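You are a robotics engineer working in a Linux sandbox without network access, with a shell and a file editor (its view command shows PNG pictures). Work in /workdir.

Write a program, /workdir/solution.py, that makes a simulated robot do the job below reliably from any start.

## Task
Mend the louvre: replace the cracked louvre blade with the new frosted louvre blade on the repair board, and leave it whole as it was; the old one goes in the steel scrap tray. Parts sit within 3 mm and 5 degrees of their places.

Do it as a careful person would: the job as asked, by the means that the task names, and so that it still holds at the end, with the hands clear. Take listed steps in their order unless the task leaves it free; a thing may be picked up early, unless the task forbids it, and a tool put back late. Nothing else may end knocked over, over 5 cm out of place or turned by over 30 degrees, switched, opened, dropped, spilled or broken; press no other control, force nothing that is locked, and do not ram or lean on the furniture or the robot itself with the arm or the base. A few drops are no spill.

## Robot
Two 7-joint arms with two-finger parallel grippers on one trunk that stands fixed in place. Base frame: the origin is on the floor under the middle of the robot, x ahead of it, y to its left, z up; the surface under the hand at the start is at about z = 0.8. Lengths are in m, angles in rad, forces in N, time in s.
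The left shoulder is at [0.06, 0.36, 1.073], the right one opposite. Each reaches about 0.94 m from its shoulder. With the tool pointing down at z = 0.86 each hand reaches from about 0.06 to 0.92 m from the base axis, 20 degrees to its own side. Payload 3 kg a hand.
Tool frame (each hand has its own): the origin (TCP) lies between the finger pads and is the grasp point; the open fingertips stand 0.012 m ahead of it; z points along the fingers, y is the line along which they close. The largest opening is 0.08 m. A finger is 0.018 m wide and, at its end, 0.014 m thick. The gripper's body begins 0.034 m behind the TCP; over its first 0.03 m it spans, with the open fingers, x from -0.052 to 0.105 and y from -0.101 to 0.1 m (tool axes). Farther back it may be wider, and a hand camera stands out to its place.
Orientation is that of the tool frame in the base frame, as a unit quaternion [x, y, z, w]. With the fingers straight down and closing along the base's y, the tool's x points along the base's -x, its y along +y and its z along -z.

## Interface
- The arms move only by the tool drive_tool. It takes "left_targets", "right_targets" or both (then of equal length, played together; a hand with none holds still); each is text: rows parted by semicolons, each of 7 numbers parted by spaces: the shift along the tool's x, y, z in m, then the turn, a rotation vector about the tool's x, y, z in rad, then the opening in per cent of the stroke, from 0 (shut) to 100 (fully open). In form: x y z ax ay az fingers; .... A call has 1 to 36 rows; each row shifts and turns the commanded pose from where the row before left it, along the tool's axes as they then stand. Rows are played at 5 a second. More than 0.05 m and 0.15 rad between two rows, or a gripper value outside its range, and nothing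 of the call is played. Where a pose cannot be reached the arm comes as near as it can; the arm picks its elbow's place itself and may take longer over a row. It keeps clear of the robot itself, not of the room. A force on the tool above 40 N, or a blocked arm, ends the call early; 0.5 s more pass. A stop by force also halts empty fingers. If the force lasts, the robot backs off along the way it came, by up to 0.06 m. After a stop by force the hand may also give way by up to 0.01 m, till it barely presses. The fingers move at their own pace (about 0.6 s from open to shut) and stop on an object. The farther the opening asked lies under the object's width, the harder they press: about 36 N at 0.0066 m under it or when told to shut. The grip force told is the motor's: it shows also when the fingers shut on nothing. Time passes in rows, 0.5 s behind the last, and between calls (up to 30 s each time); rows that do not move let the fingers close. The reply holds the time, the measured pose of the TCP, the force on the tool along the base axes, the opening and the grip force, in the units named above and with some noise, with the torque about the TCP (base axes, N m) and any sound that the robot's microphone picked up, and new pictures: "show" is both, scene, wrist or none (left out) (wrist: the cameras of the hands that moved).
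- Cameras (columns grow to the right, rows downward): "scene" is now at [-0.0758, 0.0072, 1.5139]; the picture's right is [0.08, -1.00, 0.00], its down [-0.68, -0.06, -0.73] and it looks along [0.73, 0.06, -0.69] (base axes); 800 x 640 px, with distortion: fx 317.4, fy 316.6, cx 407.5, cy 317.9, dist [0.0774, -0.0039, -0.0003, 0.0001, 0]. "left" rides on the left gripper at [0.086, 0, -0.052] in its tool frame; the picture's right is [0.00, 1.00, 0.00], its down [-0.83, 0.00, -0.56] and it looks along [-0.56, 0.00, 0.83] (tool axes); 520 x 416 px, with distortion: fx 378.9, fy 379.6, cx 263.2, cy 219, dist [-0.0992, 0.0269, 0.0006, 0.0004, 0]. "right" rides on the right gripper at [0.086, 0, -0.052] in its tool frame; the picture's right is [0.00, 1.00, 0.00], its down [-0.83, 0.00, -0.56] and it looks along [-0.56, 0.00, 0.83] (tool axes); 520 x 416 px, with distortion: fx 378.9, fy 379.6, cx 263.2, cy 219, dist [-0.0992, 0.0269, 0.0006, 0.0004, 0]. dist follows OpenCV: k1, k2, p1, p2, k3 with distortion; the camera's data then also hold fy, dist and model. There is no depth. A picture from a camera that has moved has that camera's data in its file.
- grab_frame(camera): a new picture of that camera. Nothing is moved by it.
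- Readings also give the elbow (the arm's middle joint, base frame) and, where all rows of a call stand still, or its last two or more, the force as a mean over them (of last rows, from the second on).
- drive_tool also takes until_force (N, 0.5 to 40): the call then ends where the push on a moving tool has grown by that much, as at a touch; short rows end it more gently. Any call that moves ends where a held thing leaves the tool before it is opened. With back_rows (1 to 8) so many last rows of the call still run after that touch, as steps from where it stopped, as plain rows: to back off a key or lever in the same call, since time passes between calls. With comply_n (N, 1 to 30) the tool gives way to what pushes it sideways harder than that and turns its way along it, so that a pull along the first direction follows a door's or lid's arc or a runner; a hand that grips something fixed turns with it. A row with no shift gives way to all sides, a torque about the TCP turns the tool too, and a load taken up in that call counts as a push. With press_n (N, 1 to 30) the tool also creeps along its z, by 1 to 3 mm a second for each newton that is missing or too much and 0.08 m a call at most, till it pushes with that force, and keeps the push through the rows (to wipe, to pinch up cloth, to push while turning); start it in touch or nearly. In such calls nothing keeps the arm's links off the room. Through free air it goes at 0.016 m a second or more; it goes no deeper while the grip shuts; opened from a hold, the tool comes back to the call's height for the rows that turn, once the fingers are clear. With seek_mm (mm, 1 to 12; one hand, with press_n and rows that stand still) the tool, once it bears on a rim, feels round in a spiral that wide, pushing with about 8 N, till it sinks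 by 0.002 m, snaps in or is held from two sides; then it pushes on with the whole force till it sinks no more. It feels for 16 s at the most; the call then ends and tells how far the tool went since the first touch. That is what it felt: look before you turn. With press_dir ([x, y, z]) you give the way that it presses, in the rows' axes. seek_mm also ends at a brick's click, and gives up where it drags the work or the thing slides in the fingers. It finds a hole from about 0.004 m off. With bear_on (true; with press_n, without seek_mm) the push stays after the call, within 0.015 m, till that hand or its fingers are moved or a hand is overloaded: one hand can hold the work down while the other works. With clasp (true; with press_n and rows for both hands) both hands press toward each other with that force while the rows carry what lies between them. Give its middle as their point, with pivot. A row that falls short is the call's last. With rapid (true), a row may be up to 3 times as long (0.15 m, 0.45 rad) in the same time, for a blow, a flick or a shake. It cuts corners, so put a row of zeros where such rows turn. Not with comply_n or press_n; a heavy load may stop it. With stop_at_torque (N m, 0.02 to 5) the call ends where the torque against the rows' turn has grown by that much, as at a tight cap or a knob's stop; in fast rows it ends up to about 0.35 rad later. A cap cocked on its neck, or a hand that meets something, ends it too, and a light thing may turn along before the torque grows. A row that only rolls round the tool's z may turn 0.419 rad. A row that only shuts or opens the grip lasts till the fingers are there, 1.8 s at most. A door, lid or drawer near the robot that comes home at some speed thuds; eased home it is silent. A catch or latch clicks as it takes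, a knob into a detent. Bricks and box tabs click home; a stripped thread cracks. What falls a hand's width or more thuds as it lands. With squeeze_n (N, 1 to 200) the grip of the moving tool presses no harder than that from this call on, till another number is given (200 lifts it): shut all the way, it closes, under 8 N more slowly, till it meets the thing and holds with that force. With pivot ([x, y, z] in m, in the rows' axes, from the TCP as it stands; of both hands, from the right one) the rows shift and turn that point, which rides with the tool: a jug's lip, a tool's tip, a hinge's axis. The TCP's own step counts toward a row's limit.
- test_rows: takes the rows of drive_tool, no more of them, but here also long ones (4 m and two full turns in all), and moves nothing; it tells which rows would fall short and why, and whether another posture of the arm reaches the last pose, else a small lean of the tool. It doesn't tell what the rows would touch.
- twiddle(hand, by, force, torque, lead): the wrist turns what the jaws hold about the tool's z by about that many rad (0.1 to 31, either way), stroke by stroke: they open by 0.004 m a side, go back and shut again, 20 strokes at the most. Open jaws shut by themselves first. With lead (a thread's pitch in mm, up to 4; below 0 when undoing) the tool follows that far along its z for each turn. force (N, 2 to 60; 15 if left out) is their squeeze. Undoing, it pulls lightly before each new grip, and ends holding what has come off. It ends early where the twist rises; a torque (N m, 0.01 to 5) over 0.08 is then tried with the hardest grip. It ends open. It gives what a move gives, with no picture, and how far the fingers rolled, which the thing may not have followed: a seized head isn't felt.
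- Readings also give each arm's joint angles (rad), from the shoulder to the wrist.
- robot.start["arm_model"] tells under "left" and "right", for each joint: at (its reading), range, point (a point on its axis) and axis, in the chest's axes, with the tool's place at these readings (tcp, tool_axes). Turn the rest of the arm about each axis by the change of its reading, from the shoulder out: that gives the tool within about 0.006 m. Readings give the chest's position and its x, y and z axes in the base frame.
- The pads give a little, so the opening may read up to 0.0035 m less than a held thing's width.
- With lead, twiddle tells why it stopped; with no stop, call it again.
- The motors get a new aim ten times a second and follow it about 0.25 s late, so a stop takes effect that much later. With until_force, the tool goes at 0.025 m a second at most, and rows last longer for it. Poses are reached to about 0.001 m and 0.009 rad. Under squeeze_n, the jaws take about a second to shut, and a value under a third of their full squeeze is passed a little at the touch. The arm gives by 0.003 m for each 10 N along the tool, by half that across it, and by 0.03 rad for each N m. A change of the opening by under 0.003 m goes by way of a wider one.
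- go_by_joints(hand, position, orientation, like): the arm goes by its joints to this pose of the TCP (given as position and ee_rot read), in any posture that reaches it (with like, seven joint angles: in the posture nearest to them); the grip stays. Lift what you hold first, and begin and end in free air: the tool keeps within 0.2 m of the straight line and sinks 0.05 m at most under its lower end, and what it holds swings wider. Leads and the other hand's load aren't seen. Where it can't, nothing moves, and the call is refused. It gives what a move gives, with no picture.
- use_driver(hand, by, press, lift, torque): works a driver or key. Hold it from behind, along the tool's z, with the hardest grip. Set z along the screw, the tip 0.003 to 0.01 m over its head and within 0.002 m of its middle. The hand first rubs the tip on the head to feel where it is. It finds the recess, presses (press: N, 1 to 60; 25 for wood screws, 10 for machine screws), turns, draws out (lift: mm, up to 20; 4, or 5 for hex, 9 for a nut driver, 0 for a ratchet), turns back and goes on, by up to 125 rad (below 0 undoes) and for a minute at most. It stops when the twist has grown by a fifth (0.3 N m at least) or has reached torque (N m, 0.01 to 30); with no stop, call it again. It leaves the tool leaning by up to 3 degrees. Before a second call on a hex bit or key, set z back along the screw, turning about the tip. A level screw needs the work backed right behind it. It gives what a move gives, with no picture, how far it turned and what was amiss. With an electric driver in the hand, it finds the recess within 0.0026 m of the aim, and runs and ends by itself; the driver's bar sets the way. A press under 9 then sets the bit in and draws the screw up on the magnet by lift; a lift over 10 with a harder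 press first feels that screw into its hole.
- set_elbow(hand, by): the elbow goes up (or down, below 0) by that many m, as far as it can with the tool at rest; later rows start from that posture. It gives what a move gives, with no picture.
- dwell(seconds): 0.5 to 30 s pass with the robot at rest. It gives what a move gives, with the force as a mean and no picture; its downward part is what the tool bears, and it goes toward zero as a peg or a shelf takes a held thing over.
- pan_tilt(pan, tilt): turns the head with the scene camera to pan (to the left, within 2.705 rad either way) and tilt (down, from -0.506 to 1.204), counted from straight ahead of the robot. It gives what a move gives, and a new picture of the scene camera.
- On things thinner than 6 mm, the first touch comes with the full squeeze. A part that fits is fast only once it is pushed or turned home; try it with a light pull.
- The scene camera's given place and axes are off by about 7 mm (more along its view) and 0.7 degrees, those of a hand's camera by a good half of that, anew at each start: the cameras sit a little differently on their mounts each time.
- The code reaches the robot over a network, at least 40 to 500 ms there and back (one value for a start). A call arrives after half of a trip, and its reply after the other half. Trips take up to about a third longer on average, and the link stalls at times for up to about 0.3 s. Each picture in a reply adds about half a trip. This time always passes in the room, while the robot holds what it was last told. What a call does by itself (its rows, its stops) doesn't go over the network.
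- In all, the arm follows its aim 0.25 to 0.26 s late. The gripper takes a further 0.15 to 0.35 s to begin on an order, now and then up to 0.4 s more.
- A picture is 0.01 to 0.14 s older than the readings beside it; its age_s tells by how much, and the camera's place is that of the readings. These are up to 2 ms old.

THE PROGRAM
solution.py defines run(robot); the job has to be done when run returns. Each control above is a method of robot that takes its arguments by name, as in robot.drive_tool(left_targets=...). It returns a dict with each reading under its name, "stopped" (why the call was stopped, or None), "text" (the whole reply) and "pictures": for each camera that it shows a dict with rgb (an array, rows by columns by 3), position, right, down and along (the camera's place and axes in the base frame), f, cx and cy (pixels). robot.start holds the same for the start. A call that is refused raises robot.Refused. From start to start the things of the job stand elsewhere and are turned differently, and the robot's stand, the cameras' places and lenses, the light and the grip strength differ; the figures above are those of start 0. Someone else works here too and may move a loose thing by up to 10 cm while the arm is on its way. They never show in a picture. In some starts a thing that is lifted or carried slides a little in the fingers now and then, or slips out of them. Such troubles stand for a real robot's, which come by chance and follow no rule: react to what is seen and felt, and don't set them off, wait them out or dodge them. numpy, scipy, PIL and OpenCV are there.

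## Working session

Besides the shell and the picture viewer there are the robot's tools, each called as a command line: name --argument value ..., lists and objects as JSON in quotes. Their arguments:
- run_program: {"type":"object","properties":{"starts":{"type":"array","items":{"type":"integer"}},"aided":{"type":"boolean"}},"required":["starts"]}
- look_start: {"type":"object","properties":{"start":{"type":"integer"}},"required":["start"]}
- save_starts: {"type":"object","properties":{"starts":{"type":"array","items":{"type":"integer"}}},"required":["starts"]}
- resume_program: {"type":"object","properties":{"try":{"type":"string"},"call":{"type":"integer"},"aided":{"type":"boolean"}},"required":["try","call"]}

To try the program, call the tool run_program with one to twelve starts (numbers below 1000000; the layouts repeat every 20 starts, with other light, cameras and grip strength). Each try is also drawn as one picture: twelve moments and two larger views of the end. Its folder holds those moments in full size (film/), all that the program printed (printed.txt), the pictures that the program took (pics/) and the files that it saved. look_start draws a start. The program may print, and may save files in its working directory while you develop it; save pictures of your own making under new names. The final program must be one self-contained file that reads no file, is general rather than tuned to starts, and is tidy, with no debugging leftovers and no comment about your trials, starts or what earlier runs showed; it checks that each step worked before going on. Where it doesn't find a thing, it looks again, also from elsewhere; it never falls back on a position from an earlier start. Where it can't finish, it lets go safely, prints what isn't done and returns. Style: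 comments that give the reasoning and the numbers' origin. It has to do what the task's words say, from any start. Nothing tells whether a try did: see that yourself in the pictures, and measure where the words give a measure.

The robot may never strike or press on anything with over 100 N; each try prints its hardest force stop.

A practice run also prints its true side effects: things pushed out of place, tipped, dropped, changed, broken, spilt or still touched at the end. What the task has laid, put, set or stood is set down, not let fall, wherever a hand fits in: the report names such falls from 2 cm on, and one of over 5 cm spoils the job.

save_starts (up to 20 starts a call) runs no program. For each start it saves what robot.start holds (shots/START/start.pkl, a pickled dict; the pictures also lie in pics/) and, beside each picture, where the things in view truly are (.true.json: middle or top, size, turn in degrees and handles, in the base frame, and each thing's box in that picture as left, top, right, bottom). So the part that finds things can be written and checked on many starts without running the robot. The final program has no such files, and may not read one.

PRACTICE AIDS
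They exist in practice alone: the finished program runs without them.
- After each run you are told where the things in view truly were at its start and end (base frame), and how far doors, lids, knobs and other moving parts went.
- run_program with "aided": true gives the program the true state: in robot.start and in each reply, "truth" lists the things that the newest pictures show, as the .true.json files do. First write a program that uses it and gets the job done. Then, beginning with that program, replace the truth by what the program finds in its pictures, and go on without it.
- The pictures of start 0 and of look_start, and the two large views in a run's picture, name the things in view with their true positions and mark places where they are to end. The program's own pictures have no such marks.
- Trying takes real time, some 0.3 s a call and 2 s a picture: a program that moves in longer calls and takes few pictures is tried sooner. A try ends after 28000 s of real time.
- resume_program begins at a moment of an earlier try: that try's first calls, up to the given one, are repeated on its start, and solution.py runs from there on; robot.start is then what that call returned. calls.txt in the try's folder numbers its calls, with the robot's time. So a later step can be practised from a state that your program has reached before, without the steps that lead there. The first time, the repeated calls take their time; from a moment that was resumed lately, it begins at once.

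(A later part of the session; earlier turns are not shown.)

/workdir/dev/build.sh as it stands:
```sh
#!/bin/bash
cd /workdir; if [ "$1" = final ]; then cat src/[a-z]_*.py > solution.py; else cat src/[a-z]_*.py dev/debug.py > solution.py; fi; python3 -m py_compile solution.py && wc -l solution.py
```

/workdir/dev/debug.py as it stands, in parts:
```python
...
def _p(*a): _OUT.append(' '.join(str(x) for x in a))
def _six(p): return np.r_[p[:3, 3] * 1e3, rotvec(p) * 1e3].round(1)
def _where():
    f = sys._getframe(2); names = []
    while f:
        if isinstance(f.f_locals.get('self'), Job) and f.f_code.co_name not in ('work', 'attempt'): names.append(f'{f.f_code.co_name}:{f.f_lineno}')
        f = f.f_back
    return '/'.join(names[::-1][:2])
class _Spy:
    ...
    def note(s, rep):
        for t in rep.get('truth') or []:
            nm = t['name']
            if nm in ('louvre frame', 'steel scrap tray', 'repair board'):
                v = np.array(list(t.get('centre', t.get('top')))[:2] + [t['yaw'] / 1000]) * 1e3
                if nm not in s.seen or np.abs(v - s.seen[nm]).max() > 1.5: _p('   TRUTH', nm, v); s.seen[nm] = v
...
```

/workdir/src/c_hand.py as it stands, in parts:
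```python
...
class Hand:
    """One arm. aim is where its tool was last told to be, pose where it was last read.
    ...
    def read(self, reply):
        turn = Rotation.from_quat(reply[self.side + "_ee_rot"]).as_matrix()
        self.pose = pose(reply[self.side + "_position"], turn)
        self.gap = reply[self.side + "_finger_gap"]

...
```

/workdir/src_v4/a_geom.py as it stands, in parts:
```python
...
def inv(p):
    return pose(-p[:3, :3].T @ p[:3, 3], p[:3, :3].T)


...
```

```bash
cd /workdir && cat src/b_vision.py
```

```text
# ---------------------------------------------------------------- seeing

class View:
    """One picture and its camera. told is the camera's pose as given, and mount its error
    there: a shift and a turn in the camera's axes."""

    def __init__(self, camera, picture, told, mount=np.zeros(6), in_the_way=()):
        self.camera, self.told, self.mount = camera, told, mount
        self.in_the_way = list(in_the_way)
        self.rgb = cv2.GaussianBlur(picture["rgb"].astype(np.float32), (0, 0), 0.6)
        self.size = np.array(self.rgb.shape[1::-1])
        self.focal = np.array([picture["f"], picture.get("fy", picture["f"])])
        self.centre = np.array([picture["cx"], picture["cy"]])
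        self.lens = picture.get("dist", np.zeros(5))

    @property
    def pose(self):
        return self.told @ pose(self.mount[:3], self.mount[3:])

    def project(self, points):
        """Pixels of points (OpenCV's lens model); far outside for what the lens can't see."""
        local = apply(inv(self.pose), points)
        depth = np.maximum(local[..., 2], 1e-3)
        x, y = local[..., 0] / depth, local[..., 1] / depth
        k1, k2, p1, p2, k3 = self.lens
        r = x * x + y * y
        radial = 1 + r * (k1 + r * (k2 + r * k3))
        bent = np.stack([x * radial + 2 * p1 * x * y + p2 * (r + 2 * x * x),
                         y * radial + p1 * (r + 2 * y * y) + 2 * p2 * x * y], -1)
        return np.where((r > 3)[..., None], -1000.0, bent * self.focal + self.centre)

    def sees(self, points, others):
        pixels = self.project(points)
        shown = ((pixels > 5) & (pixels < self.size - 6)).all(1)
        shown[shown] = ~hidden(self.pose[:3, 3], points[shown], others + self.in_the_way)
        return shown

    def outline(self, boxes, others, spacing):
        """The edge points of boxes that show here, their pixels and the normals there."""
        points, a, b = edge_points(boxes, spacing)
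        shown = self.sees(points, boxes + others)
        points, a, b = points[shown], a[shown], b[shown]
        directions = np.cross(a, b)
        # A rounded edge shows where the ray grazes it or, seen from the front, half way round.
        grazed = unit(np.cross(directions, points - self.pose[:3, 3]))
        on_a, on_b = (np.sum(grazed * face, 1, keepdims=True) for face in (a, b))
        points = points + ROUNDING * (np.where(on_a * on_b > 0, grazed * np.sign(on_a), unit(a + b)) - a - b)
        pixels = self.project(points)
        along = unit(self.project(points + directions * 0.1 * MM) - pixels + 1e-9)
        return points, pixels, along[:, ::-1] * (-1, 1)

    def sample(self, image, pixels):
        """The image's values at pixels, an array of rows by columns by 2."""
        return cv2.remap(image, pixels.astype(np.float32), None, cv2.INTER_LINEAR)

    def colours(self, points):
        return self.sample(self.rgb, self.project(points)[None])[0]

    def edge_offsets(self, pixels, normals, reach):
        """How far along each normal the picture's nearest clear edge lies, and its contrast
        in grey levels per pixel (0 where there is none within reach)."""
        steps = np.arange(-reach - 1, reach + 1.01, 0.5)
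        line = pixels[:, None] + normals[:, None] * steps[:, None]
        sideways = (normals[:, ::-1] * (-1, 1))[:, None]
        # Averaging along the edge keeps grain and texture from counting as edges.
        profile = np.mean([cv2.remap(self.rgb, (line + k * sideways).astype(np.float32), None,
                                     cv2.INTER_CUBIC, borderMode=cv2.BORDER_REPLICATE)
                           for k in (-2, -1, 0, 1, 2)], 0)
        slope = np.linalg.norm(profile[:, 2:] - profile[:, :-2], axis=2)
        before, here, after, steps = slope[:, :-2], slope[:, 1:-1], slope[:, 2:], steps[2:-2]
        merit = ((here > before) & (here >= after) & (here > 6)) * np.sqrt(here) \
            * np.exp(-0.5 * (steps / (0.6 * reach)) ** 2)
        best = np.arange(len(pixels)), merit.argmax(1)
        a, b, c = before[best], here[best], after[best]
        offsets = steps[best[1]] + 0.25 * (a - c) / np.minimum(a - 2 * b + c, -1e-6)
        # Blur spreads the bright side into the dark one, by 0.74 pixel between black and white.
        ahead, behind = (profile[best[0], np.clip(best[1] + k, 0, len(steps) + 3)].mean(1) for k in (5, -1))
        return offsets + 0.74 * (ahead - behind) / (ahead + behind + 20), b * (merit[best] > 0)

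    def edge_maps(self, blur):
        """For eight directions, how much each pixel looks like an edge with that normal."""
        dx = cv2.Sobel(self.rgb, cv2.CV_32F, 1, 0) / 4
        dy = cv2.Sobel(self.rgb, cv2.CV_32F, 0, 1) / 4
        slopes = [np.linalg.norm(dx * np.cos(a) + dy * np.sin(a), axis=2).astype(np.float32)
                  for a in np.arange(8) * np.pi / 8]
        maps = []
        for k in range(8):
            excess = np.maximum(slopes[k] - 2 * slopes[(k + 4) % 8], 0)
            maps.append(cv2.GaussianBlur(excess / (excess + 15), (0, 0), blur))
        return np.array(maps)

    def support(self, boxes, others=()):
        """The share of a shape's outline that has an edge within a pixel of it. It is the
        geometric mean over two crossing directions, so that long sides alone can't earn it."""
        points, pixels, normals = self.outline(boxes, list(others), 3 * MM)
        if len(points) < 10:
            return 0.0
        offsets, contrast = self.edge_offsets(pixels, normals, 2)
        met = normals[(np.abs(offsets) < 1) & (contrast > 10)]
        return float(np.sqrt(max(0, np.linalg.det(met.T @ met)) / (np.linalg.det(normals.T @ normals) + 1e-9)))


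def head_view(reply):
    picture = reply["pictures"]["scene"]
    axes = np.column_stack([picture["right"], picture["down"], picture["along"]])
    return View("scene", picture, pose(picture["position"], Rotation.from_matrix(axes).as_matrix()))


def redness(rgb):
    """0.2 to 0.45 on the keeper under any cast; 0 on grey, wood and orange, where green exceeds blue."""
    r, g, b = np.moveaxis(rgb, -1, 0)
    return np.maximum(r - g - np.abs(g - b), 0) / (r + g + b + 10)


def warmth(rgb):
    """About 0.25 on wood and 0 on steel, give or take 0.08 for the camera's cast."""
    return (rgb[..., 0] - rgb[..., 2]) / (rgb.sum(-1) + 10)


def search(view, boxes, guess, reach, swing, others=(), keep=4):
    """Try a shape on a grid of poses: slid by up to reach along the axes of guess, and turned by
    up to swing about its z. Returns the few poses where its outline lies best on the picture's
    edges. The grid is 2 pixels fine, or coarser with blurred edges and a second pass."""
    middle = apply(guess, np.mean([m[:3, 3] for m, _ in boxes], 0))
    pixel = np.linalg.norm(middle - view.pose[:3, 3]) / view.focal[0]
    step = 2 * pixel
    while np.prod(2 * np.round(np.divide(reach, step)) + 1) > 2500:
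        step *= 1.1
    maps = view.edge_maps(0.6 * step / pixel)
    ticks = [np.arange(-round(r / step), round(r / step) + 1) * step for r in reach]
    slides = np.stack(np.meshgrid(*ticks), -1).reshape(-1, 3)
    # A turn of step / 0.1 m moves the ends of these parts by about one step.
    angles = np.linspace(-swing, swing, 2 * round(swing * 0.1 / step) + 3)
    scores = []
    for angle in angles:
        shape = placed(guess @ turned(EZ, angle), boxes)
        points, a, b = edge_points(shape, 12 * MM)
        shown = ~hidden(view.pose[:3, 3], points, shape + list(others) + view.in_the_way)
        points, directions = points[shown], np.cross(a, b)[shown]
        along = view.project(points + directions * MM) - view.project(points)
        bins = np.round(np.arctan2(along[:, 0], -along[:, 1]) * 8 / np.pi).astype(int) % 8
        pixels = np.round(view.project(points + (slides @ guess[:3, :3].T)[:, None])).astype(int)
        inside = ((pixels >= 0) & (pixels < view.size)).all(-1)
        pixels[~inside] = 0
        scores.append((maps[bins, pixels[..., 1], pixels[..., 0]] * inside).sum(1) / max(1, len(points)))
    scores, found = np.array(scores), []
    for _ in range(keep):
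        turn, slide = np.unravel_index(scores.argmax(), scores.shape)
        best = guess @ pose(slides[slide], angles[turn] * EZ)
        if step > 3 * pixel:
            best = search(view, boxes, best, np.minimum(reach, 1.5 * step), 15 * step, others, 1)[0]
        found.append(best)
        scores[max(0, turn - 2):turn + 3, np.abs(slides - slides[slide]).max(1) < 2.5 * step] = -1
    return found


class Target:
    """A shape to be fitted: where it is thought to be, and how far (one standard deviation,
    shifts then turns, in its own axes) it may be from there."""

    def __init__(self, boxes, guess, spread):
        self.boxes, self.guess, self.spread = boxes, guess, np.array(spread, float)
        self.pose = guess

    @property
    def shape(self):
        return placed(self.pose, self.boxes)


# A hand camera is said to sit about 4 mm and 0.4 degrees off its given place.
HAND_MOUNT = np.repeat([4 * MM, 0.4 * DEG], 3)
# What stands on the board is level and at the board's height; only x, y and heading are open.
STANDING = (20 * MM, 20 * MM, 0.2 * MM, 0.001, 0.001, 0.2)
# Neighbouring points of an edge share their error, so each counts as less than its 0.3 pixel.
PIXEL_SPREAD = 1.5


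def fit(views, targets, mounts, reaches=(4, 3, 2, 1.5, 1.5), others=()):
    """Move the targets, and the cameras on their mounts, until the outlines lie on the edges in
    all views (robust Gauss-Newton, seeking edges ever nearer). mounts gives each camera's error
    as (mean, covariance); returns the same after these views."""
    cameras = sorted({view.camera for view in views})
    blocks = [slice(6 * k, 6 * k + 6) for k in range(len(cameras) + len(targets))]
    of_camera, of_target = dict(zip(cameras, blocks)), blocks[len(cameras):]
    prior = np.zeros((6 * len(blocks),) * 2)
    for camera, block in of_camera.items():
        prior[block, block] = np.linalg.inv(mounts[camera][1])
    state = np.zeros(len(prior))
    for target, block in zip(targets, of_target):
        prior[block, block] = np.diag(target.spread ** -2.0)
        away = inv(target.guess) @ target.pose
        state[block] = np.r_[away[:3, 3], rotvec(away)]
    information = prior

    def take_state():
        for view in views:
            view.mount = mounts[view.camera][0] + state[of_camera[view.camera]]
        for target, block in zip(targets, of_target):
            target.pose = target.guess @ pose(state[block][:3], state[block][3:])

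    take_state()
    outlines = []
    for target, block in zip(targets, of_target):
        rest = [b for t in targets if t is not target for b in t.shape] + list(others)
        for view in views:
            points, _, normals = view.outline(target.shape, rest, 3 * MM)
            if len(points):
                outlines.append((view, target, block, apply(inv(target.pose), points), normals))
    if not outlines:
        return mounts
    for reach in reaches:
        rows, misses, weights = [], [], []
        for view, target, block, local, normals in outlines:
            points = apply(target.pose, local)
            pixels = view.project(points)
            offsets, contrast = view.edge_offsets(pixels, normals, reach)
            # How many pixels the outline moves along its normal for a shift of the point.
            pull = np.column_stack([((view.project(points + 1e-5 * e) - pixels) * normals).sum(1)
                                    for e in np.eye(3)]) / 1e-5
            row = np.zeros((len(points), len(state)))
            for where, body, sign in ((block, target.pose, 1), (of_camera[view.camera], view.pose, -1)):
                twist = np.cross(points - body[:3, 3], pull)
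                row[:, where] = sign * np.hstack([pull @ body[:3, :3], twist @ body[:3, :3]])
            rows.append(row)
            misses.append(offsets)
            weights.append(np.minimum(contrast / 25, 1) ** 2 / PIXEL_SPREAD ** 2)
        rows, misses, weights = np.vstack(rows), np.concatenate(misses), np.concatenate(weights)
        step = np.zeros(len(state))
        for _ in range(8):
            trust = weights / (1 + ((misses - rows @ step) / (0.3 * reach)) ** 2)
            information = prior + (rows.T * trust) @ rows
            step = np.linalg.solve(information, (rows.T * trust) @ misses - prior @ state)
        state = state + step
        take_state()
    covariance = np.linalg.inv(information)
    return {**mounts, **{camera: (mounts[camera][0] + state[block], covariance[block, block])
                         for camera, block in of_camera.items()}}


def find(view, target, mounts, reach, swing, others=()):
    """Fit a target from where it is and from the best places of a search round there, since a fit
    only finds edges a few pixels away. It is left where most of its outline is borne out;
    returns that share."""
    tries = []
    for start in [target.pose, *search(view, target.boxes, target.pose, reach, swing, others)]:
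        trial = Target(target.boxes, start, target.spread)
        fit([view], [trial], mounts, others=others)
        tries.append((view.support(trial.shape, others), trial.pose))
    # Another place has to be clearly better than the one where the thing was thought to be.
    support, target.pose = max(tries, key=lambda t: t[0] + 0.05 * (t is tries[0]))
    return support


def hand_eye(views, places):
    """The louvre's pose and both hand cameras' errors on their mounts that best explain where
    each view by itself puts the louvre (places)."""
    corners = np.array([(0, y, z) for y in (-0.1, 0.1) for z in (0, 0.24)] + [(-0.06, 0, 0.1)])

    def unpack(x):
        return pose((x[0], x[1], BOARD_Z), x[2] * EZ), {"left": x[3:9], "right": x[9:]}

    def misses(x):
        louvre, errors = unpack(x)
        out = [x[3:] / np.tile(HAND_MOUNT, 2)]
        for view, place in zip(views, places):
            error = errors[view.camera]
            expected = apply(inv(view.told @ pose(error[:3], error[3:])) @ louvre, corners)
            out.append((expected - apply(inv(view.pose) @ place, corners)).ravel() / (0.5 * MM))
        return np.concatenate(out)

    return unpack(least_squares(misses, np.r_[places[0][:2, 3], heading(places[0]), np.zeros(12)]).x)


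def mount_prior(offset, angle):
    return np.zeros(6), np.diag([offset ** 2] * 3 + [angle ** 2] * 3)


def louvre_shape(blades=(0, 1, 2), keeper=True, fine=True):
    """The frame with the blades of these slots and perhaps the keeper; fine adds the small parts."""
    shape = FRAME + [b for k in blades for b in placed(SEATS[k], BLADE)]
    if keeper:
        shape = shape + placed(KEEPER_SEAT, KEEPER)
    if fine:
        shape = shape + RAILS + ([] if keeper else SOCKET_MOUTH)
    return shape


def spot_louvre(view):
    """The whole louvre's rough pose, or None. The keeper is the only tall red bar, so the socket is
    where an upright line is much redder than those beside it; the edges then give the heading."""
    xs, ys = np.arange(0.15, 0.85, 4 * MM), np.arange(-0.5, 0.5, 3 * MM)
    feet = np.stack(np.meshgrid(xs, ys, BOARD_Z + KEEPER_SEAT[2, 3]), -1).reshape(-1, 1, 3)
    bars = view.project(feet + np.outer(np.linspace(SOCKET_DEPTH, 0.24, 20), EZ))
    red = redness(view.rgb)
    ridge = np.clip(red - np.maximum(np.roll(red, 8, 1), np.roll(red, -8, 1)), 0, 0.15) / 0.15
    scores = np.concatenate([view.sample(ridge, part).mean(1) for part in np.array_split(bars, 4)])
    if scores.max() < 0.4:
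        return None
    foot = feet[scores > 0.95 * scores.max(), 0].mean(0)
    shape = placed(inv(KEEPER_SEAT), louvre_shape(fine=False))
    return search(view, shape, pose(foot), (0.03, 0.02, 0), 50 * DEG, keep=1)[0] @ inv(KEEPER_SEAT)


def spot_tray(view, guess, others):
    """The tray's pose near guess, or None. Its glinting steel gives poor edges, but it is grey with
    wood round it. So the picture's warmth is laid out on the plane of the rim, and the rim is put
    where the band just outside it is warmest against the inside."""
    cell, half_length, half_width, height = 1.5 * MM, *TRAY_SIZE
    ticks = np.arange(-170, 171) * cell
    offsets = np.stack(np.meshgrid(ticks, ticks, [height], indexing="ij"), -1)[:, :, 0]
    grid = offsets + guess[:3, 3]
    shown = view.sees(grid.reshape(-1, 3), others).reshape(grid.shape[:2]).astype(np.float32)
    warm = view.sample(warmth(view.rgb), view.project(grid))
    warm = (warm - np.percentile(warm[shown > 0], 30)) * shown
    best = (0.04, None)
    for angle in np.arange(-30, 30.1) * DEG:
        local = np.abs(apply(turned(EZ, -angle), offsets[70:-70, 70:-70]))
        beyond = np.maximum(local[..., 0] - half_length, local[..., 1] - half_width)
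        band = np.abs(beyond) < 6 * MM
        outside, inside = band & (beyond > 0), (beyond <= 0) * (1 + 8 * band)
        weights = (outside / outside.sum() - inside / inside.sum()).astype(np.float32)
        scores = cv2.filter2D(warm, -1, weights, borderType=cv2.BORDER_CONSTANT)[70:-70, 70:-70]
        if scores.max() > best[0]:
            x, y, _ = grid[70:-70, 70:-70].reshape(-1, 3)[scores.argmax()]
            best = scores.max(), pose((x, y, BOARD_Z), angle * EZ)
    return best[1]


def cracked_slot(views, louvre):
    """The slot of the cracked blade. Its yellowed face, cracks and tag all make it differ from
    the other two, which are evenly white: it is the one whose colours are warmest and most uneven."""
    face = np.stack(np.meshgrid(np.arange(-36, 37), np.arange(-76, 77, 2), [3]), -1).reshape(-1, 3) * MM
    shape, marks = placed(louvre, louvre_shape()), []
    for seat in SEATS:
        points = apply(louvre @ seat, face)
        colours = np.vstack([view.colours(points)[view.sees(points, shape)] for view in views])
        marks.append(np.mean(warmth(colours)) + np.std(warmth(colours)))
    return int(np.argmax(marks))


def fit_part(own, across, louvre, part, mounts, others, seek):
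    """Fit the louvre and one part to a view from each hand. With seek the part is in the fingers
    of the first, part.guess is the pads' frame, and it is first sought wherever it may have slid
    between them. Returns how well the part is borne out in the second view."""
    if seek:
        find(across, part, mounts, (0.02, 0.035, 0), 15 * DEG, louvre.shape + others)
        part.guess = part.guess @ levelled(inv(part.guess) @ part.pose, 0)
    fit([own, across], [louvre, part], mounts, others=others)
    return across.support(part.shape, louvre.shape + others)
```

```bash
cd /workdir && cat dev/debug.py && cat dev/emu.py && cat dev/clr.py && cat dev/show.py
```

```text
# ======== development hooks
import pickle, sys, time, traceback
np.set_printoptions(suppress=True, precision=2, linewidth=220)
_OUT = []
def _p(*a): _OUT.append(' '.join(str(x) for x in a))
def _six(p): return np.r_[p[:3, 3] * 1e3, rotvec(p) * 1e3].round(1)
def _where():
    f = sys._getframe(2); names = []
    while f:
        if isinstance(f.f_locals.get('self'), Job) and f.f_code.co_name not in ('work', 'attempt'): names.append(f'{f.f_code.co_name}:{f.f_lineno}')
        f = f.f_back
    return '/'.join(names[::-1][:2])
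class _Spy:
    def __init__(s, r): s.r = r; s.start = r.start; s.Refused = r.Refused; s.n = 0; s.pics = 0; s.log = [s.strip(r.start)]; s.seen = {}; s.note(r.start); s.last = r.start
    def strip(s, rep): return {k: ({c: {a: b for a, b in p.items() if a != 'rgb'} for c, p in v.items()} if k == 'pictures' else v) for k, v in rep.items()}
    def note(s, rep):
        for t in rep.get('truth') or []:
            nm = t['name']
            if nm in ('louvre frame', 'steel scrap tray', 'repair board'):
                v = np.array(list(t.get('centre', t.get('top')))[:2] + [t['yaw'] / 1000]) * 1e3
                if nm not in s.seen or np.abs(v - s.seen[nm]).max() > 1.5: _p('   TRUTH', nm, v); s.seen[nm] = v
    def __getattr__(s, k):
        fn = getattr(s.r, k)
        def call(**a):
            rep = fn(**a); s.n += 1; rep.setdefault('pictures', {}); s.pics += len(rep['pictures']); s.last = rep; s.log.append(s.strip(rep)); s.note(rep)
            if rep['pictures']: _p('   pic', s.pics, list(rep['pictures']), 'call', s.n)
            snd = [l for l in rep['text'].split('\n') if any(w in l for w in ('sound', 'hear', 'microphone', 'short', 'reach'))]
            if snd: _p('   SAID', s.n, snd)
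            return rep
        return call
_play = Hand.play
def _play2(self, steps, **o):
    r = _play(self, steps, **o); rep = self.robot.last; s = self.side
    _p(f"#{self.robot.n} t{rep['clock']} {_where()} {s[0]} rows {len(steps)} at {self.pose[:3,3]*1e3} err {_six(inv(steps[-1][0]) @ self.pose)} F {rep[s+'_contact_force']} gap {self.gap} q {np.round(rep[s+'_joint angles'],1)}", (r or '')[:110])
    return r
Hand.play = _play2
_fit, _find, _IN = fit, find, []
def _note(kind, views, targets, oth, t0):
    for t in targets:
        rest = [b for u in targets if u is not t for b in u.shape] + oth
        _p('  ', kind, _where(), [v.camera[0] + str(getattr(v, 'n', '')) for v in views], len(t.boxes), 'at', t.pose[:3, 3] * 1e3, round(heading(t.pose) / DEG, 2), 'moved', _six(inv(t.guess) @ t.pose), 'sup', [round(v.support(t.shape, rest), 2) for v in views], '%.1fs' % (time.time() - t0))
    _FITS.append(([(getattr(v, 'n', 0), v.camera, v.mount, v.in_the_way, v.told) for v in views], [(t.boxes, t.guess, t.spread, t.pose) for t in targets], oth))
def fit(views, targets, mounts, *a, **k):
    t0 = time.time(); r = _fit(views, targets, mounts, *a, **k)
    if _IN: return r
    _note('fit', views, targets, list(k.get('others', a[1] if len(a) > 1 else ())), t0)
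    if len(views) > 2: _p('   mounts', {c: (m[0] * 1e3, np.sqrt(np.diag(m[1])) * 1e3) for c, m in r.items() if c != 'scene'})
    return r
def find(view, target, mounts, reach, swing, others=(), *a, **k):
    t0 = time.time(); _IN.append(1)
    try: r = _find(view, target, mounts, reach, swing, others, *a, **k)
    finally: _IN.pop()
    _note('find%.0f' % (reach[0] * 1e3), [view], [target], list(others), t0)
    return r
_FITS = []
_vinit = View.__init__
def _vinit2(self, *a, **k): _vinit(self, *a, **k); self.n = _SPY[0].pics if _SPY else 0
View.__init__ = _vinit2
_finit = Failed.__init__
def _finit2(self, *a): _finit(self, *a); _p('   FAILED', _where(), a)
Failed.__init__ = _finit2
_SPY = []
_run = run
def run(robot):
    spy = _Spy(robot); _SPY[:] = [spy]
    try: _run(spy)
    except Exception: traceback.print_exc(file=sys.stdout)
    pickle.dump((spy.log, _FITS), open('log.pkl', 'wb')); open('dbg.txt', 'w').write('\n'.join(_OUT) + '\n')
# run the job's motions on a layout without the robot, following them with the arms' least-motion rule
from lib import *
import lib, kin, os, collections
from arm import links, dist, PIN
exec(open('/workdir/src/z_run.py').read(),lib.__dict__)
STARTS=[pickle.load(open(f'/workdir/shots/{i}/start.pkl','rb')) for i in range(20)]
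def random_layout(seed):
    g=np.random.default_rng(seed); u=lambda a:g.uniform(-a,a)
    stack=np.array([g.choice([.625,.675,.725,.775,.825]),g.choice([.165,.215,.265,.315,.365])])
    board=pose((stack[0]-.247+u(.035),stack[1]-.26+u(.042),BOARD_Z),(0,0,u(7)*DEG))
    return board@pose((u(.04),.023+u(.035),0),(0,0,u(25)*DEG)),board@shift(y=.21),board@shift(y=-.21)
def layout(seed): return truth(seed) if seed<20 else random_layout(seed)
def shoulder_distance(fr):
    w=apply(fr,(-0.283,0,0))[:2]; return min(np.linalg.norm(w-(0.06,y)) for y in(0.36,-0.36))
def seeds(n,least=0.24,most=9):
    out=list(range(20)) if most>1 else []; seed=20
    while len(out)<n:
        if least<shoulder_distance(layout(seed)[0])<most: out.append(seed)
        seed+=1
    return out
def skew(a): return np.array([[0,-a[2],a[1]],[a[2],0,-a[0]],[-a[1],a[0],0]])
class Fast(kin.Kin):
    def __init__(s,*a): super().__init__(*a); s.S=np.array([skew(x) for x in s.ax]); s.S2=s.S@s.S
    def fk(s,q):
        d=(q-s.at)[:,None,None]; Q=np.eye(3)+np.sin(d)*s.S+(1-np.cos(d))*s.S2
        R=np.eye(3); t=np.zeros(3); P=np.empty((7,3)); A=np.empty((7,3))
        for i in range(7):
            P[i]=R@s.pt[i]+t; A[i]=R@s.ax[i]; R=R@Q[i]; t=P[i]-R@s.pt[i]
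        p=R@s.tcp+t; D=p-P
        J=np.array([A[:,1]*D[:,2]-A[:,2]*D[:,1],A[:,2]*D[:,0]-A[:,0]*D[:,2],A[:,0]*D[:,1]-A[:,1]*D[:,0],*A.T])
        return p,R@s.R,J,P
def step(K,q,T):
    for it in range(12):
        p,B,J,P=K.fk(q); M=T[:3,:3]@B.T; e=np.r_[T[:3,3]-p,M[2,1]/2-M[1,2]/2,M[0,2]/2-M[2,0]/2,M[1,0]/2-M[0,1]/2]
        if e@e<4e-6 and it: break
        dq=J.T@np.linalg.solve(J@J.T+1e-5*np.eye(6),e)
        stuck=((q>=K.lim[:,1]-1e-6)&(dq>0))|((q<=K.lim[:,0]+1e-6)&(dq<0))
        if stuck.any(): J=J*~stuck; dq=J.T@np.linalg.solve(J@J.T+1e-5*np.eye(6),e)
        q=np.clip(q+dq*min(1,0.3/np.abs(dq).max()),K.lim[:,0],K.lim[:,1])
    K.err=np.linalg.norm(e[:3])+0.1*np.linalg.norm(e[3:])
    return q,P
def path(a,b):
    di,an=difference(a,b); n=int(max(1,np.ceil(di/0.035),np.ceil(an/0.13)))
    Rs=a[:3,:3]@Rotation.from_rotvec(np.outer(np.arange(1,n+1)/n,rotvec(inv(a)@b))).as_matrix()
    return [pose(a[:3,3]+(k+1)/n*(b[:3,3]-a[:3,3]),Rs[k]) for k in range(n)]
def where():
    f=sys._getframe(2); n=[]
    while f:
        if isinstance(f.f_locals.get('self'),lib.Job): n.append(f'{f.f_code.co_name}:{f.f_lineno}')
        f=f.f_back
    return '/'.join(n[::-1][:2])
LIKE=eval(os.environ['LIKE']) if 'LIKE' in os.environ else lib.ELBOW_OUT
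_clear=lib.clearance
CACHE=pickle.load(open('clearcache.pkl','rb')) if os.path.exists('clearcache.pkl') else {}
def cached(a,b):
    k=hash(np.round([np.r_[m[:3].ravel(),h] for m,h in a+b[:1]],4).tobytes().hex()[:0]) , float(np.round([np.r_[m[:3].ravel(),h] for m,h in a+b[:1]],4).ravel()@np.sqrt(np.arange(15*(len(a)+1))+1.))
    k=round(k[1],6)
    if k not in CACHE: CACHE[k]=_clear(a,b)
    return CACHE[k]
lib.clearance=cached
def follow(seed,slot=1):
    fr,rk,tr=layout(seed); st=STARTS[seed%20]; K={s:Fast(st,s) for s in('left','right')}; Q={s:K[s].at.copy() for s in K}
    P={s:K[s].fk(Q[s])[3] for s in K}; rows=[]; J=[None]; notes=[]
    class R:
        class Refused(Exception): pass
        start=st
    def go(h,*way,opening=None,**k):
        if opening is not None: h.opening=opening
        j=J[0]; o=j.other(h); s=h.side; at=where()
        for w in way:
            ps=path(h.aim,w)
            for T in ps:
                q0=Q[s]; Q[s],P[s]=step(K[s],Q[s],T)
                rows.append(dict(side=s,at=at,pose=T,way=T is ps[-1],gap=max(h.opening,h.width if h.load else 0),load=placed(h.grip,h.load),other=(o.pose,o.gap,placed(o.held,o.load)),blades=set(j.blades),keeper=j.keeper_in,
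                                 err=K[s].err,jump=np.abs(Q[s]-q0).max(),q=dict(Q),P=dict(P),margin=np.minimum(Q[s]-K[s].lim[:,0],K[s].lim[:,1]-Q[s])))
            h.aim=h.pose=w
        h.gap=max(h.opening,h.width if h.load else 0); return False
    def reaches(h,*way):
        q=Q[h.side]
        for a,b in zip([h.aim,*way],way):
            for T in path(a,b):
                q,_=step(K[h.side],q,T)
                if K[h.side].err>0.003: notes.append('no '+where()); return False
        return True
    def elbow(h):
        q=np.array(LIKE,float)
        for _ in range(4): q,P[h.side]=step(K[h.side],q,h.aim)
        rows[-1]['swing']=np.abs(q-Q[h.side]).max(); rows[-1]['q1']=q; Q[h.side]=q
    def play(h,steps,**o): go(h,*[s[0] for s in steps[::6]+steps[-1:]],opening=steps[-1][1])
    def take(h,shape,place,width):
        h.load,h.grip,h.width=shape,inv(h.pose)@place,width; h.gap=width; return True
    def fingers(h,op,squeeze=200): h.opening=op; h.gap=max(op,0.005)
    H=lib.Hand; H.go=H.feel=go; H.play=play; H.take=take; H.fingers=fingers; H.settle=lambda h:None; H.reaches=reaches; H.elbow_out=elbow
    lib.spot_louvre=lambda v:fr; lib.search=lambda *a,**k:[rk]; lib.fit=lambda v,t,m,*a,**k:m; lib.head_view=lambda r:None
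    def _find(v,t,*a,**k):
        if len(t.boxes)>5: t.pose=fr
        return 1
    lib.find=_find; lib.hand_eye=lambda v,p:(fr,{}); lib.spot_tray=lambda *a:tr; lib.cracked_slot=lambda *a:slot
    Jb=lib.Job; Jb.look=lambda s,h:None; Jb.measure=lambda s,h:None; Jb.sits=lambda *a:True; Jb.still_there=lambda *a:True
    Jb.locate=lambda s,v,b,g,*a,**k:fr if len(b)>8 else rk
    init=Jb.__dict__.get('_i',Jb.__init__); Jb._i=init
    def ini(s,r): init(s,r); J[0]=s
    Jb.__init__=ini
    pl=Jb.__dict__.get('_p',Jb.place_at_rack); Jb._p=pl
    def place(s,r): x=pl(s,r); notes.append(('rack',round(x[0]*1e3),round(x[1]/DEG))); return x
    Jb.place_at_rack=place
    lib.run(R()); return K,rows,notes
def name(seed): return '%d%s'%(seed,str(np.round(xyy(layout(seed)[0])).astype(int).tolist()).replace(' ',''))
if __name__=='__main__':
    bad=collections.defaultdict(list); N=int(sys.argv[1]); nb=0; LIM=float(os.environ.get('LIM',0.3)); racks=[]
    for seed in seeds(N,*map(float,sys.argv[2:])):
        K,rows,notes=follow(seed); racks+=[(seed,*n[1:]) for n in notes if n[0]=='rack' and n[2]]
        if not rows[-1]['at'].startswith('seat_keeper'): print('ends early',name(seed),xyy(inv(layout(seed)[1])@layout(seed)[0]),rows[-1]['at'])
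        worst={}
        for r in rows:
            if r['side'] in worst and worst[r['side']][0]!=r['at']: continue
            if r['err']>0.003 or (r['q'][r['side']][5]<-LIM):
                j=r['margin'].argmin(); v=r['err'] if r['err']>0.003 else r['q'][r['side']][5]
                if r['side'] not in worst or abs(v)>abs(worst[r['side']][2]): worst[r['side']]=(r['at'],j+1,v)
        for s,(at,j,m) in worst.items(): bad[(s,at,int(j))].append('%s %.3f'%(name(seed),m))
        nb+=bool(worst)
    for k,v in sorted(bad.items()): print(k,len(v),'; '.join(v[:6]))
    print(nb,'of',N,'; leaning:',racks); pickle.dump(CACHE,open('clearcache.pkl','wb'))
# clearances along the emulated motions
from emu import *
from scipy.spatial import cKDTree
from arm import cyl
_U={}
def UNIT(h):
    k=tuple(np.round(h,4))
    if k not in _U: _U[k]=edge_points([(np.eye(4),h)],0.008)[0]
    return _U[k]
def pts(boxes): return np.vstack([apply(m,UNIT(h)) for m,h in boxes if len(UNIT(h))])
def fast(some,others):
    if not(some and others): return 1
    ca,cb=np.array([m[:3,3] for m,_ in some]),np.array([m[:3,3] for m,_ in others]); ra,rb=np.array([np.linalg.norm(h) for _,h in some]),np.array([np.linalg.norm(h) for _,h in others])
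    near=np.linalg.norm(ca[:,None]-cb,axis=2)<ra[:,None]+rb+0.02
    if not near.any(): return 1
    A=[b for b,k in zip(some,near.any(1)) if k]; B=[b for b,k in zip(others,near.any(0)) if k]
    return min(dist(pts(A),B),dist(pts(B),A))
def cloud(K,q,s,P):
    L,*_=links(K,q,s); u=P[3]-P[1]
    return np.vstack([*L.values()]),cyl(P[1],u,0.065,0,np.linalg.norm(u)+0.05,10)
def check(seed,res):
    fr,rk,tr=layout(seed); K,rows,notes=follow(seed); last={}; C={}
    stack=[box((162,262),(-60,150),(-10,167),rk)]; bench=[box((-400,400),(-600,600),(-30,0),fr)]; got=False
    def rec(r,k,v,lim):
        if v<lim: d=res.setdefault((r['at'],r['side'][0],k),{}); d[seed]=min(d.get(seed,9),v)
    for r in rows:
        s=r['side']; o='left' if s=='right' else 'right'; g=r['pose']
        if s in last and not r['way'] and difference(last[s],g)[0]<0.03 and difference(last[s],g)[1]<0.15: continue
        last[s]=g; got|=s=='left' and len(r['load'])==1
        sh=placed(g,hand_shape(r['gap'])); ld=placed(g,r['load']); op,og,ol=r['other']; osh=placed(op,hand_shape(og))
        lou=placed(fr,louvre_shape(r['blades'],r['keeper'],False)+PIN); rack=placed(rk,RACK+RACK_BLOCK+([] if got else placed(RACK_SEAT,BLADE))); tray=placed(tr,TRAY)
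        rec(r,'body-louvre',fast(sh[4:],lou),0.008); rec(r,'body-rest',fast(sh[4:],rack+tray+stack),0.010); rec(r,'body-bench',pts(sh[4:])[:,2].min()-BOARD_Z,0.02)
        rec(r,'fing',fast(sh[:4],lou+rack+tray),0.004)
        rec(r,'load',fast(ld,lou+rack+tray+stack),0.012); rec(r,'load-hand',fast(ld,osh+ol),0.02); rec(r,'hand-oload',fast(sh,ol),0.02)
        for k in (s,o):
            if k not in C or C[k][0] is not r['q'][k]:
                f,u=cloud(K[k],r['q'][k],k,r['P'][k]); allp=np.vstack([f,u,pts(sh if k==s else osh)]); C[k]=(r['q'][k],f,allp,cKDTree(allp))
        rec(r,'arm-things',dist(C[s][1],lou+stack+ol),0.012); rec(r,'arm-bench',C[s][1][:,2].min()-BOARD_Z,0.05)
        if ld: rec(r,'load-arm',dist(C[o][2],ld),0.02)
        rec(r,'arms',C[o][3].query(C[s][2][::2],distance_upper_bound=0.06)[0].min(),0.05)
        if 'swing' in r: rec(r,'swing',-r['swing'],-1.3)
        rec(r,'jump',-r['jump'],-0.6)
if __name__=='__main__':
    res={}; S=seeds(int(sys.argv[2]))[int(sys.argv[1]):]
    for seed in S: check(seed,res)
    src=''.join(open(f).read() for f in sorted(glob.glob('/workdir/src/[a-y]_*.py'))).split('\n')
    for k,d in sorted(res.items(),key=lambda r:int(r[0][0].split('/')[0].split(':')[1])):
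        v=np.array(list(d.values()))
        if np.ptp(v)<0.003 and len(d)>0.8*len(S): print(*k,'all',round(v.min()*1e3)); continue
        print(*k,len(d),{i:round(v*1e3) for i,v in sorted(d.items(),key=lambda x:x[1])[:7]},'|',src[int(k[0].split('/')[0].split(':')[1])-1].strip()[:40])
# show.py run [call numbers...] : overlays of the last fit on each picture
from lib import *
import os
run='/workdir/runs/%03d_start%s'%(int(sys.argv[1].split('/')[0]),sys.argv[1].split('/')[1])
log,fits=pickle.load(open(run+'/log.pkl','rb'))
want=[a for a in sys.argv[2:] if not a.startswith('-')]
opt={a[1]:a[2:] for a in sys.argv[2:] if a.startswith('-')}
s=float(opt.get('s',1.2)); cols=int(opt.get('c',3))
ims=[]
for k,f in enumerate(sorted(glob.glob(run+'/pics/*.png'))):
    cam=os.path.basename(f)[:-4].split('_')[1]; n=max(0,k-2)
    if (want and str(n) not in want) or (not want and n==0): continue
    use=[(v,F) for F in fits for v in F[0] if v[0]==n and v[1]==cam]
    if use and 'r' not in opt:
        v,F=use[-1]; V=View(cam,loadpic(f),v[4],v[2],list(v[3])+list(F[2])); im=overlay(V,[placed(t[3],t[0]) for t in F[1]],s)
    else: im=overlay(View(cam,loadpic(f),np.eye(4)),[],s)
    im=cv2.resize(im,(int(520*s),int(416*s)),interpolation=cv2.INTER_AREA)
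    cv2.putText(im,f'{n} {cam}',(4,16),0,0.6,(0,255,255),2); ims.append(im)
cols=min(cols,len(ims))
while len(ims)%cols: ims.append(ims[0]*0)
cv2.imwrite('/workdir/v/m.png',np.vstack([np.hstack(ims[i:i+cols]) for i in range(0,len(ims),cols)]))
```

```bash
cd /workdir && python3 - <<'E'
import re
p='dev/debug.py'; s=open(p).read()
s=s.replace("""_fit, _find, _IN""","""_eo = Hand.elbow_out
def _eo2(self):
    s = self.side; q0 = self.robot.lastq.get(s); t0 = self.robot.clock
    try: _eo(self)
    except self.robot.Refused as e: _p('   SAID refused', _where(), s, q0, str(e)[:300]); return
    rep = self.robot.last
    _p(f"#{self.robot.n} t{rep['clock']} {_where()} {s[0]} JOINTS {np.round(q0,1)} -> {np.round(rep[s+'_joint angles'],1)} in {rep['clock']-t0:.1f}s err {_six(inv(self.aim) @ self.pose)}", rep['stopped'] or '', rep['text'][:0])
Hand.elbow_out = _eo2
_fit, _find, _IN""",1)
s=s.replace("s.seen = {}; s.note","s.seen = {}; s.lastq = {}; s.clock = 0; s.note",1)
s=s.replace("""    def note(s, rep):
""","""    def note(s, rep):
        for h in ('left', 'right'):
            if h + '_joint angles' in rep: s.lastq[h] = rep[h + '_joint angles']; s.clock = rep['clock']
""",1)
open(p,'w').write(s)
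E
dev/build.sh
```

```text
1224 solution.py
```

run_program --starts '[54,40,47,50]' --aided true

```text
start 54: the program ran to its end; ended at 370 s after 166 calls; force stops 0; side effects: none; picture: runs/020_start54/film.png
truly, at the start (base frame, m): louvre frame middle [0.49, 0.032, 0.933], turned -65.0 degrees; frosted louvre blade middle [0.49, 0.032, 0.874], turned -65.0 degrees; frosted louvre blade middle [0.483, 0.223, 0.857], turned 2.0 degrees; frosted louvre blade middle [0.49, 0.032, 0.986], turned -65.0 degrees; red keeper bar middle [0.496, -0.034, 0.956], turned -65.0 degrees; cracked louvre blade middle [0.49, 0.032, 0.93], turned -65.0 degrees; steel scrap tray top [0.495, -0.197, 0.813], turned -88.0 degrees; top square of the stack middle [0.725, 0.265, 0.973], turned -89.0 degrees; stacked glass square middle [0.727, 0.265, 0.968], turned -90.0 degrees; stacked glass square middle [0.724, 0.267, 0.963], turned -90.0 degrees; stacked glass square middle [0.724, 0.266, 0.958], turned -90.0 degrees; stacked glass square middle [0.724, 0.264, 0.953], turned -89.0 degrees; stacked glass square middle [0.724, 0.265, 0.948], turned -89.0 degrees; stacked glass square middle [0.724, 0.265, 0.943], turned -89.0 degrees; stacked glass square middle [0.722, 0.265, 0.938], turned -89.0 degrees; stacked glass square middle [0.723, 0.265, 0.933], turned -89.0 degrees
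truly, at the end (base frame, m): louvre frame middle [0.49, 0.032, 0.933], turned -65.0 degrees; frosted louvre blade middle [0.49, 0.032, 0.874], turned -65.0 degrees; frosted louvre blade middle [0.49, 0.032, 0.93], turned -65.0 degrees; frosted louvre blade middle [0.49, 0.032, 0.986], turned -65.0 degrees; red keeper bar middle [0.496, -0.033, 0.956], turned -65.0 degrees; cracked louvre blade middle [0.491, -0.182, 0.815], turned -178.0 degrees; steel scrap tray top [0.495, -0.196, 0.813], turned -88.0 degrees; first square of the single glass strip middle [0.352, -0.397, 0.802], turned -91.0 degrees; second square of the single glass strip middle [0.461, -0.399, 0.802], turned -91.0 degrees; steel scrap tray middle [0.495, -0.196, 0.826], turned -88.0 degrees; top square of the stack middle [0.725, 0.265, 0.973], turned -89.0 degrees; third square of the single glass strip middle [0.57, -0.401, 0.802], turned -91.0 degrees; stacked glass square middle [0.727, 0.265, 0.968], turned -90.0 degrees; stacked glass square middle [0.724, 0.267, 0.963], turned -90.0 degrees; stacked glass square middle [0.724, 0.266, 0.958], turned -90.0 degrees; stacked glass square middle [0.724, 0.264, 0.953], turned -89.0 degrees

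start 40: the program ran to its end; ended at 374 s after 206 calls; force stops 0; side effects: none; picture: runs/020_start40/film.png
truly, at the start (base frame, m): louvre frame middle [0.575, 0.14, 0.933], turned -97.0 degrees; frosted louvre blade middle [0.575, 0.14, 0.874], turned -97.0 degrees; frosted louvre blade middle [0.541, 0.33, 0.857], turned -1.0 degrees; frosted louvre blade middle [0.575, 0.14, 0.986], turned -97.0 degrees; red keeper bar middle [0.546, 0.081, 0.956], turned -97.0 degrees; cracked louvre blade middle [0.575, 0.14, 0.93], turned -97.0 degrees; steel scrap tray top [0.533, -0.09, 0.813], turned -91.0 degrees; top square of the stack middle [0.775, 0.366, 0.973], turned -89.0 degrees; stacked glass square middle [0.777, 0.365, 0.968], turned -90.0 degrees; stacked glass square middle [0.774, 0.367, 0.963], turned -90.0 degrees; steel scrap tray middle [0.533, -0.09, 0.826], turned -91.0 degrees; stacked glass square middle [0.774, 0.366, 0.958], turned -90.0 degrees; stacked glass square middle [0.774, 0.364, 0.953], turned -89.0 degrees; stacked glass square middle [0.774, 0.365, 0.948], turned -89.0 degrees; stacked glass square middle [0.774, 0.366, 0.943], turned -89.0 degrees; stacked glass square middle [0.772, 0.365, 0.938], turned -89.0 degrees
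truly, at the end (base frame, m): louvre frame middle [0.575, 0.14, 0.933], turned -97.0 degrees; frosted louvre blade middle [0.575, 0.14, 0.874], turned -97.0 degrees; frosted louvre blade middle [0.575, 0.14, 0.93], turned -97.0 degrees; frosted louvre blade middle [0.575, 0.14, 0.986], turned -97.0 degrees; red keeper bar middle [0.546, 0.08, 0.956], turned -98.0 degrees; cracked louvre blade middle [0.531, -0.076, 0.815], turned 179.0 degrees; steel scrap tray top [0.533, -0.089, 0.813], turned -91.0 degrees; first square of the single glass strip middle [0.402, -0.297, 0.802], turned -91.0 degrees; second square of the single glass strip middle [0.511, -0.299, 0.802], turned -91.0 degrees; steel scrap tray middle [0.533, -0.089, 0.826], turned -91.0 degrees; single glass square middle [0.408, -0.467, 0.802], turned -83.0 degrees

start 47: the program ran to its end; ended at 310 s after 136 calls; force stops 0; side effects: vent keeper is still touched; picture: runs/020_start47/film.png
truly, at the start (base frame, m): louvre frame middle [0.515, 0.058, 0.933], turned -100.0 degrees; frosted louvre blade middle [0.515, 0.058, 0.874], turned -100.0 degrees; frosted louvre blade middle [0.553, 0.245, 0.857], turned -1.0 degrees; frosted louvre blade middle [0.515, 0.058, 0.986], turned -100.0 degrees; red keeper bar middle [0.482, 0.001, 0.956], turned -100.0 degrees; cracked louvre blade middle [0.515, 0.058, 0.93], turned -100.0 degrees; steel scrap tray top [0.546, -0.175, 0.813], turned -91.0 degrees; top square of the stack middle [0.775, 0.315, 0.973], turned -89.0 degrees; stacked glass square middle [0.777, 0.315, 0.968], turned -90.0 degrees; stacked glass square middle [0.774, 0.317, 0.963], turned -90.0 degrees; stacked glass square middle [0.774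, 0.316, 0.958], turned -90.0 degrees; stacked glass square middle [0.774, 0.314, 0.953], turned -89.0 degrees; stacked glass square middle [0.774, 0.315, 0.948], turned -89.0 degrees; stacked glass square middle [0.774, 0.315, 0.943], turned -89.0 degrees; stacked glass square middle [0.772, 0.315, 0.938], turned -89.0 degrees; stacked glass square middle [0.773, 0.315, 0.933], turned -89.0 degrees
truly, at the end (base frame, m): louvre frame middle [0.515, 0.058, 0.933], turned -100.0 degrees; frosted louvre blade middle [0.515, 0.058, 0.874], turned -100.0 degrees; frosted louvre blade middle [0.515, 0.058, 0.93], turned -100.0 degrees; frosted louvre blade middle [0.515, 0.058, 0.986], turned -100.0 degrees; red keeper bar middle [0.346, -0.225, 1.087], turned -65.0 degrees; cracked louvre blade middle [0.542, -0.16, 0.815], turned 179.0 degrees; steel scrap tray top [0.546, -0.174, 0.813], turned -91.0 degrees; repair board middle [0.548, 0.03, 0.819], turned -91.0 degrees; first square of the single glass strip middle [0.402, -0.347, 0.802], turned -91.0 degrees; top square of the stack middle [0.775, 0.315, 0.973], turned -89.0 degrees; stacked glass square middle [0.772, 0.315, 0.938], turned -89.0 degrees; stacked glass square middle [0.773, 0.315, 0.933], turned -89.0 degrees; stacked glass square middle [0.772, 0.315, 0.923], turned -89.0 degrees; tenth square from the top of the stack middle [0.774, 0.315, 0.928], turned -89.0 degrees; steel scrap tray middle [0.546, -0.174, 0.826], turned -91.0 degrees; second square of the single glass strip middle [0.511, -0.349, 0.802], turned -91.0 degrees
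Not done: the left hand did not get where it was sent (out of reach)

start 50: the program ran to its end; ended at 347 s after 174 calls; force stops 0; side effects: none; picture: runs/020_start50/film.png
truly, at the start (base frame, m): louvre frame middle [0.339, -0.006, 0.933], turned -99.0 degrees; frosted louvre blade middle [0.339, -0.006, 0.874], turned -99.0 degrees; frosted louvre blade middle [0.359, 0.177, 0.857], turned 2.0 degrees; frosted louvre blade middle [0.339, -0.006, 0.986], turned -99.0 degrees; red keeper bar middle [0.308, -0.064, 0.956], turned -99.0 degrees; cracked louvre blade middle [0.339, -0.006, 0.93], turned -99.0 degrees; steel scrap tray top [0.376, -0.243, 0.813], turned -88.0 degrees; top square of the stack middle [0.625, 0.215, 0.973], turned -89.0 degrees; stacked glass square middle [0.627, 0.215, 0.968], turned -90.0 degrees; stacked glass square middle [0.624, 0.217, 0.963], turned -90.0 degrees; stacked glass square middle [0.624, 0.216, 0.958], turned -90.0 degrees; stacked glass square middle [0.624, 0.214, 0.953], turned -89.0 degrees; stacked glass square middle [0.624, 0.215, 0.948], turned -89.0 degrees; stacked glass square middle [0.624, 0.215, 0.943], turned -89.0 degrees; stacked glass square middle [0.622, 0.215, 0.938], turned -89.0 degrees; stacked glass square middle [0.623, 0.215, 0.933], turned -89.0 degrees
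truly, at the end (base frame, m): louvre frame middle [0.339, -0.006, 0.933], turned -99.0 degrees; frosted louvre blade middle [0.339, -0.006, 0.874], turned -99.0 degrees; frosted louvre blade middle [0.339, -0.005, 0.93], turned -99.0 degrees; frosted louvre blade middle [0.339, -0.006, 0.986], turned -99.0 degrees; red keeper bar middle [0.308, -0.063, 0.956], turned -99.0 degrees; cracked louvre blade middle [0.371, -0.228, 0.815], turned -178.0 degrees; steel scrap tray top [0.376, -0.241, 0.813], turned -88.0 degrees; top square of the stack middle [0.625, 0.215, 0.973], turned -89.0 degrees; stacked glass square middle [0.627, 0.215, 0.968], turned -90.0 degrees; stacked glass square middle [0.624, 0.217, 0.963], turned -90.0 degrees; stacked glass square middle [0.624, 0.216, 0.958], turned -90.0 degrees; stacked glass square middle [0.624, 0.214, 0.953], turned -89.0 degrees; stacked glass square middle [0.624, 0.215, 0.948], turned -89.0 degrees; stacked glass square middle [0.624, 0.215, 0.943], turned -89.0 degrees; stacked glass square middle [0.622, 0.215, 0.938], turned -89.0 degrees; stacked glass square middle [0.623, 0.215, 0.933], turned -89.0 degrees
```

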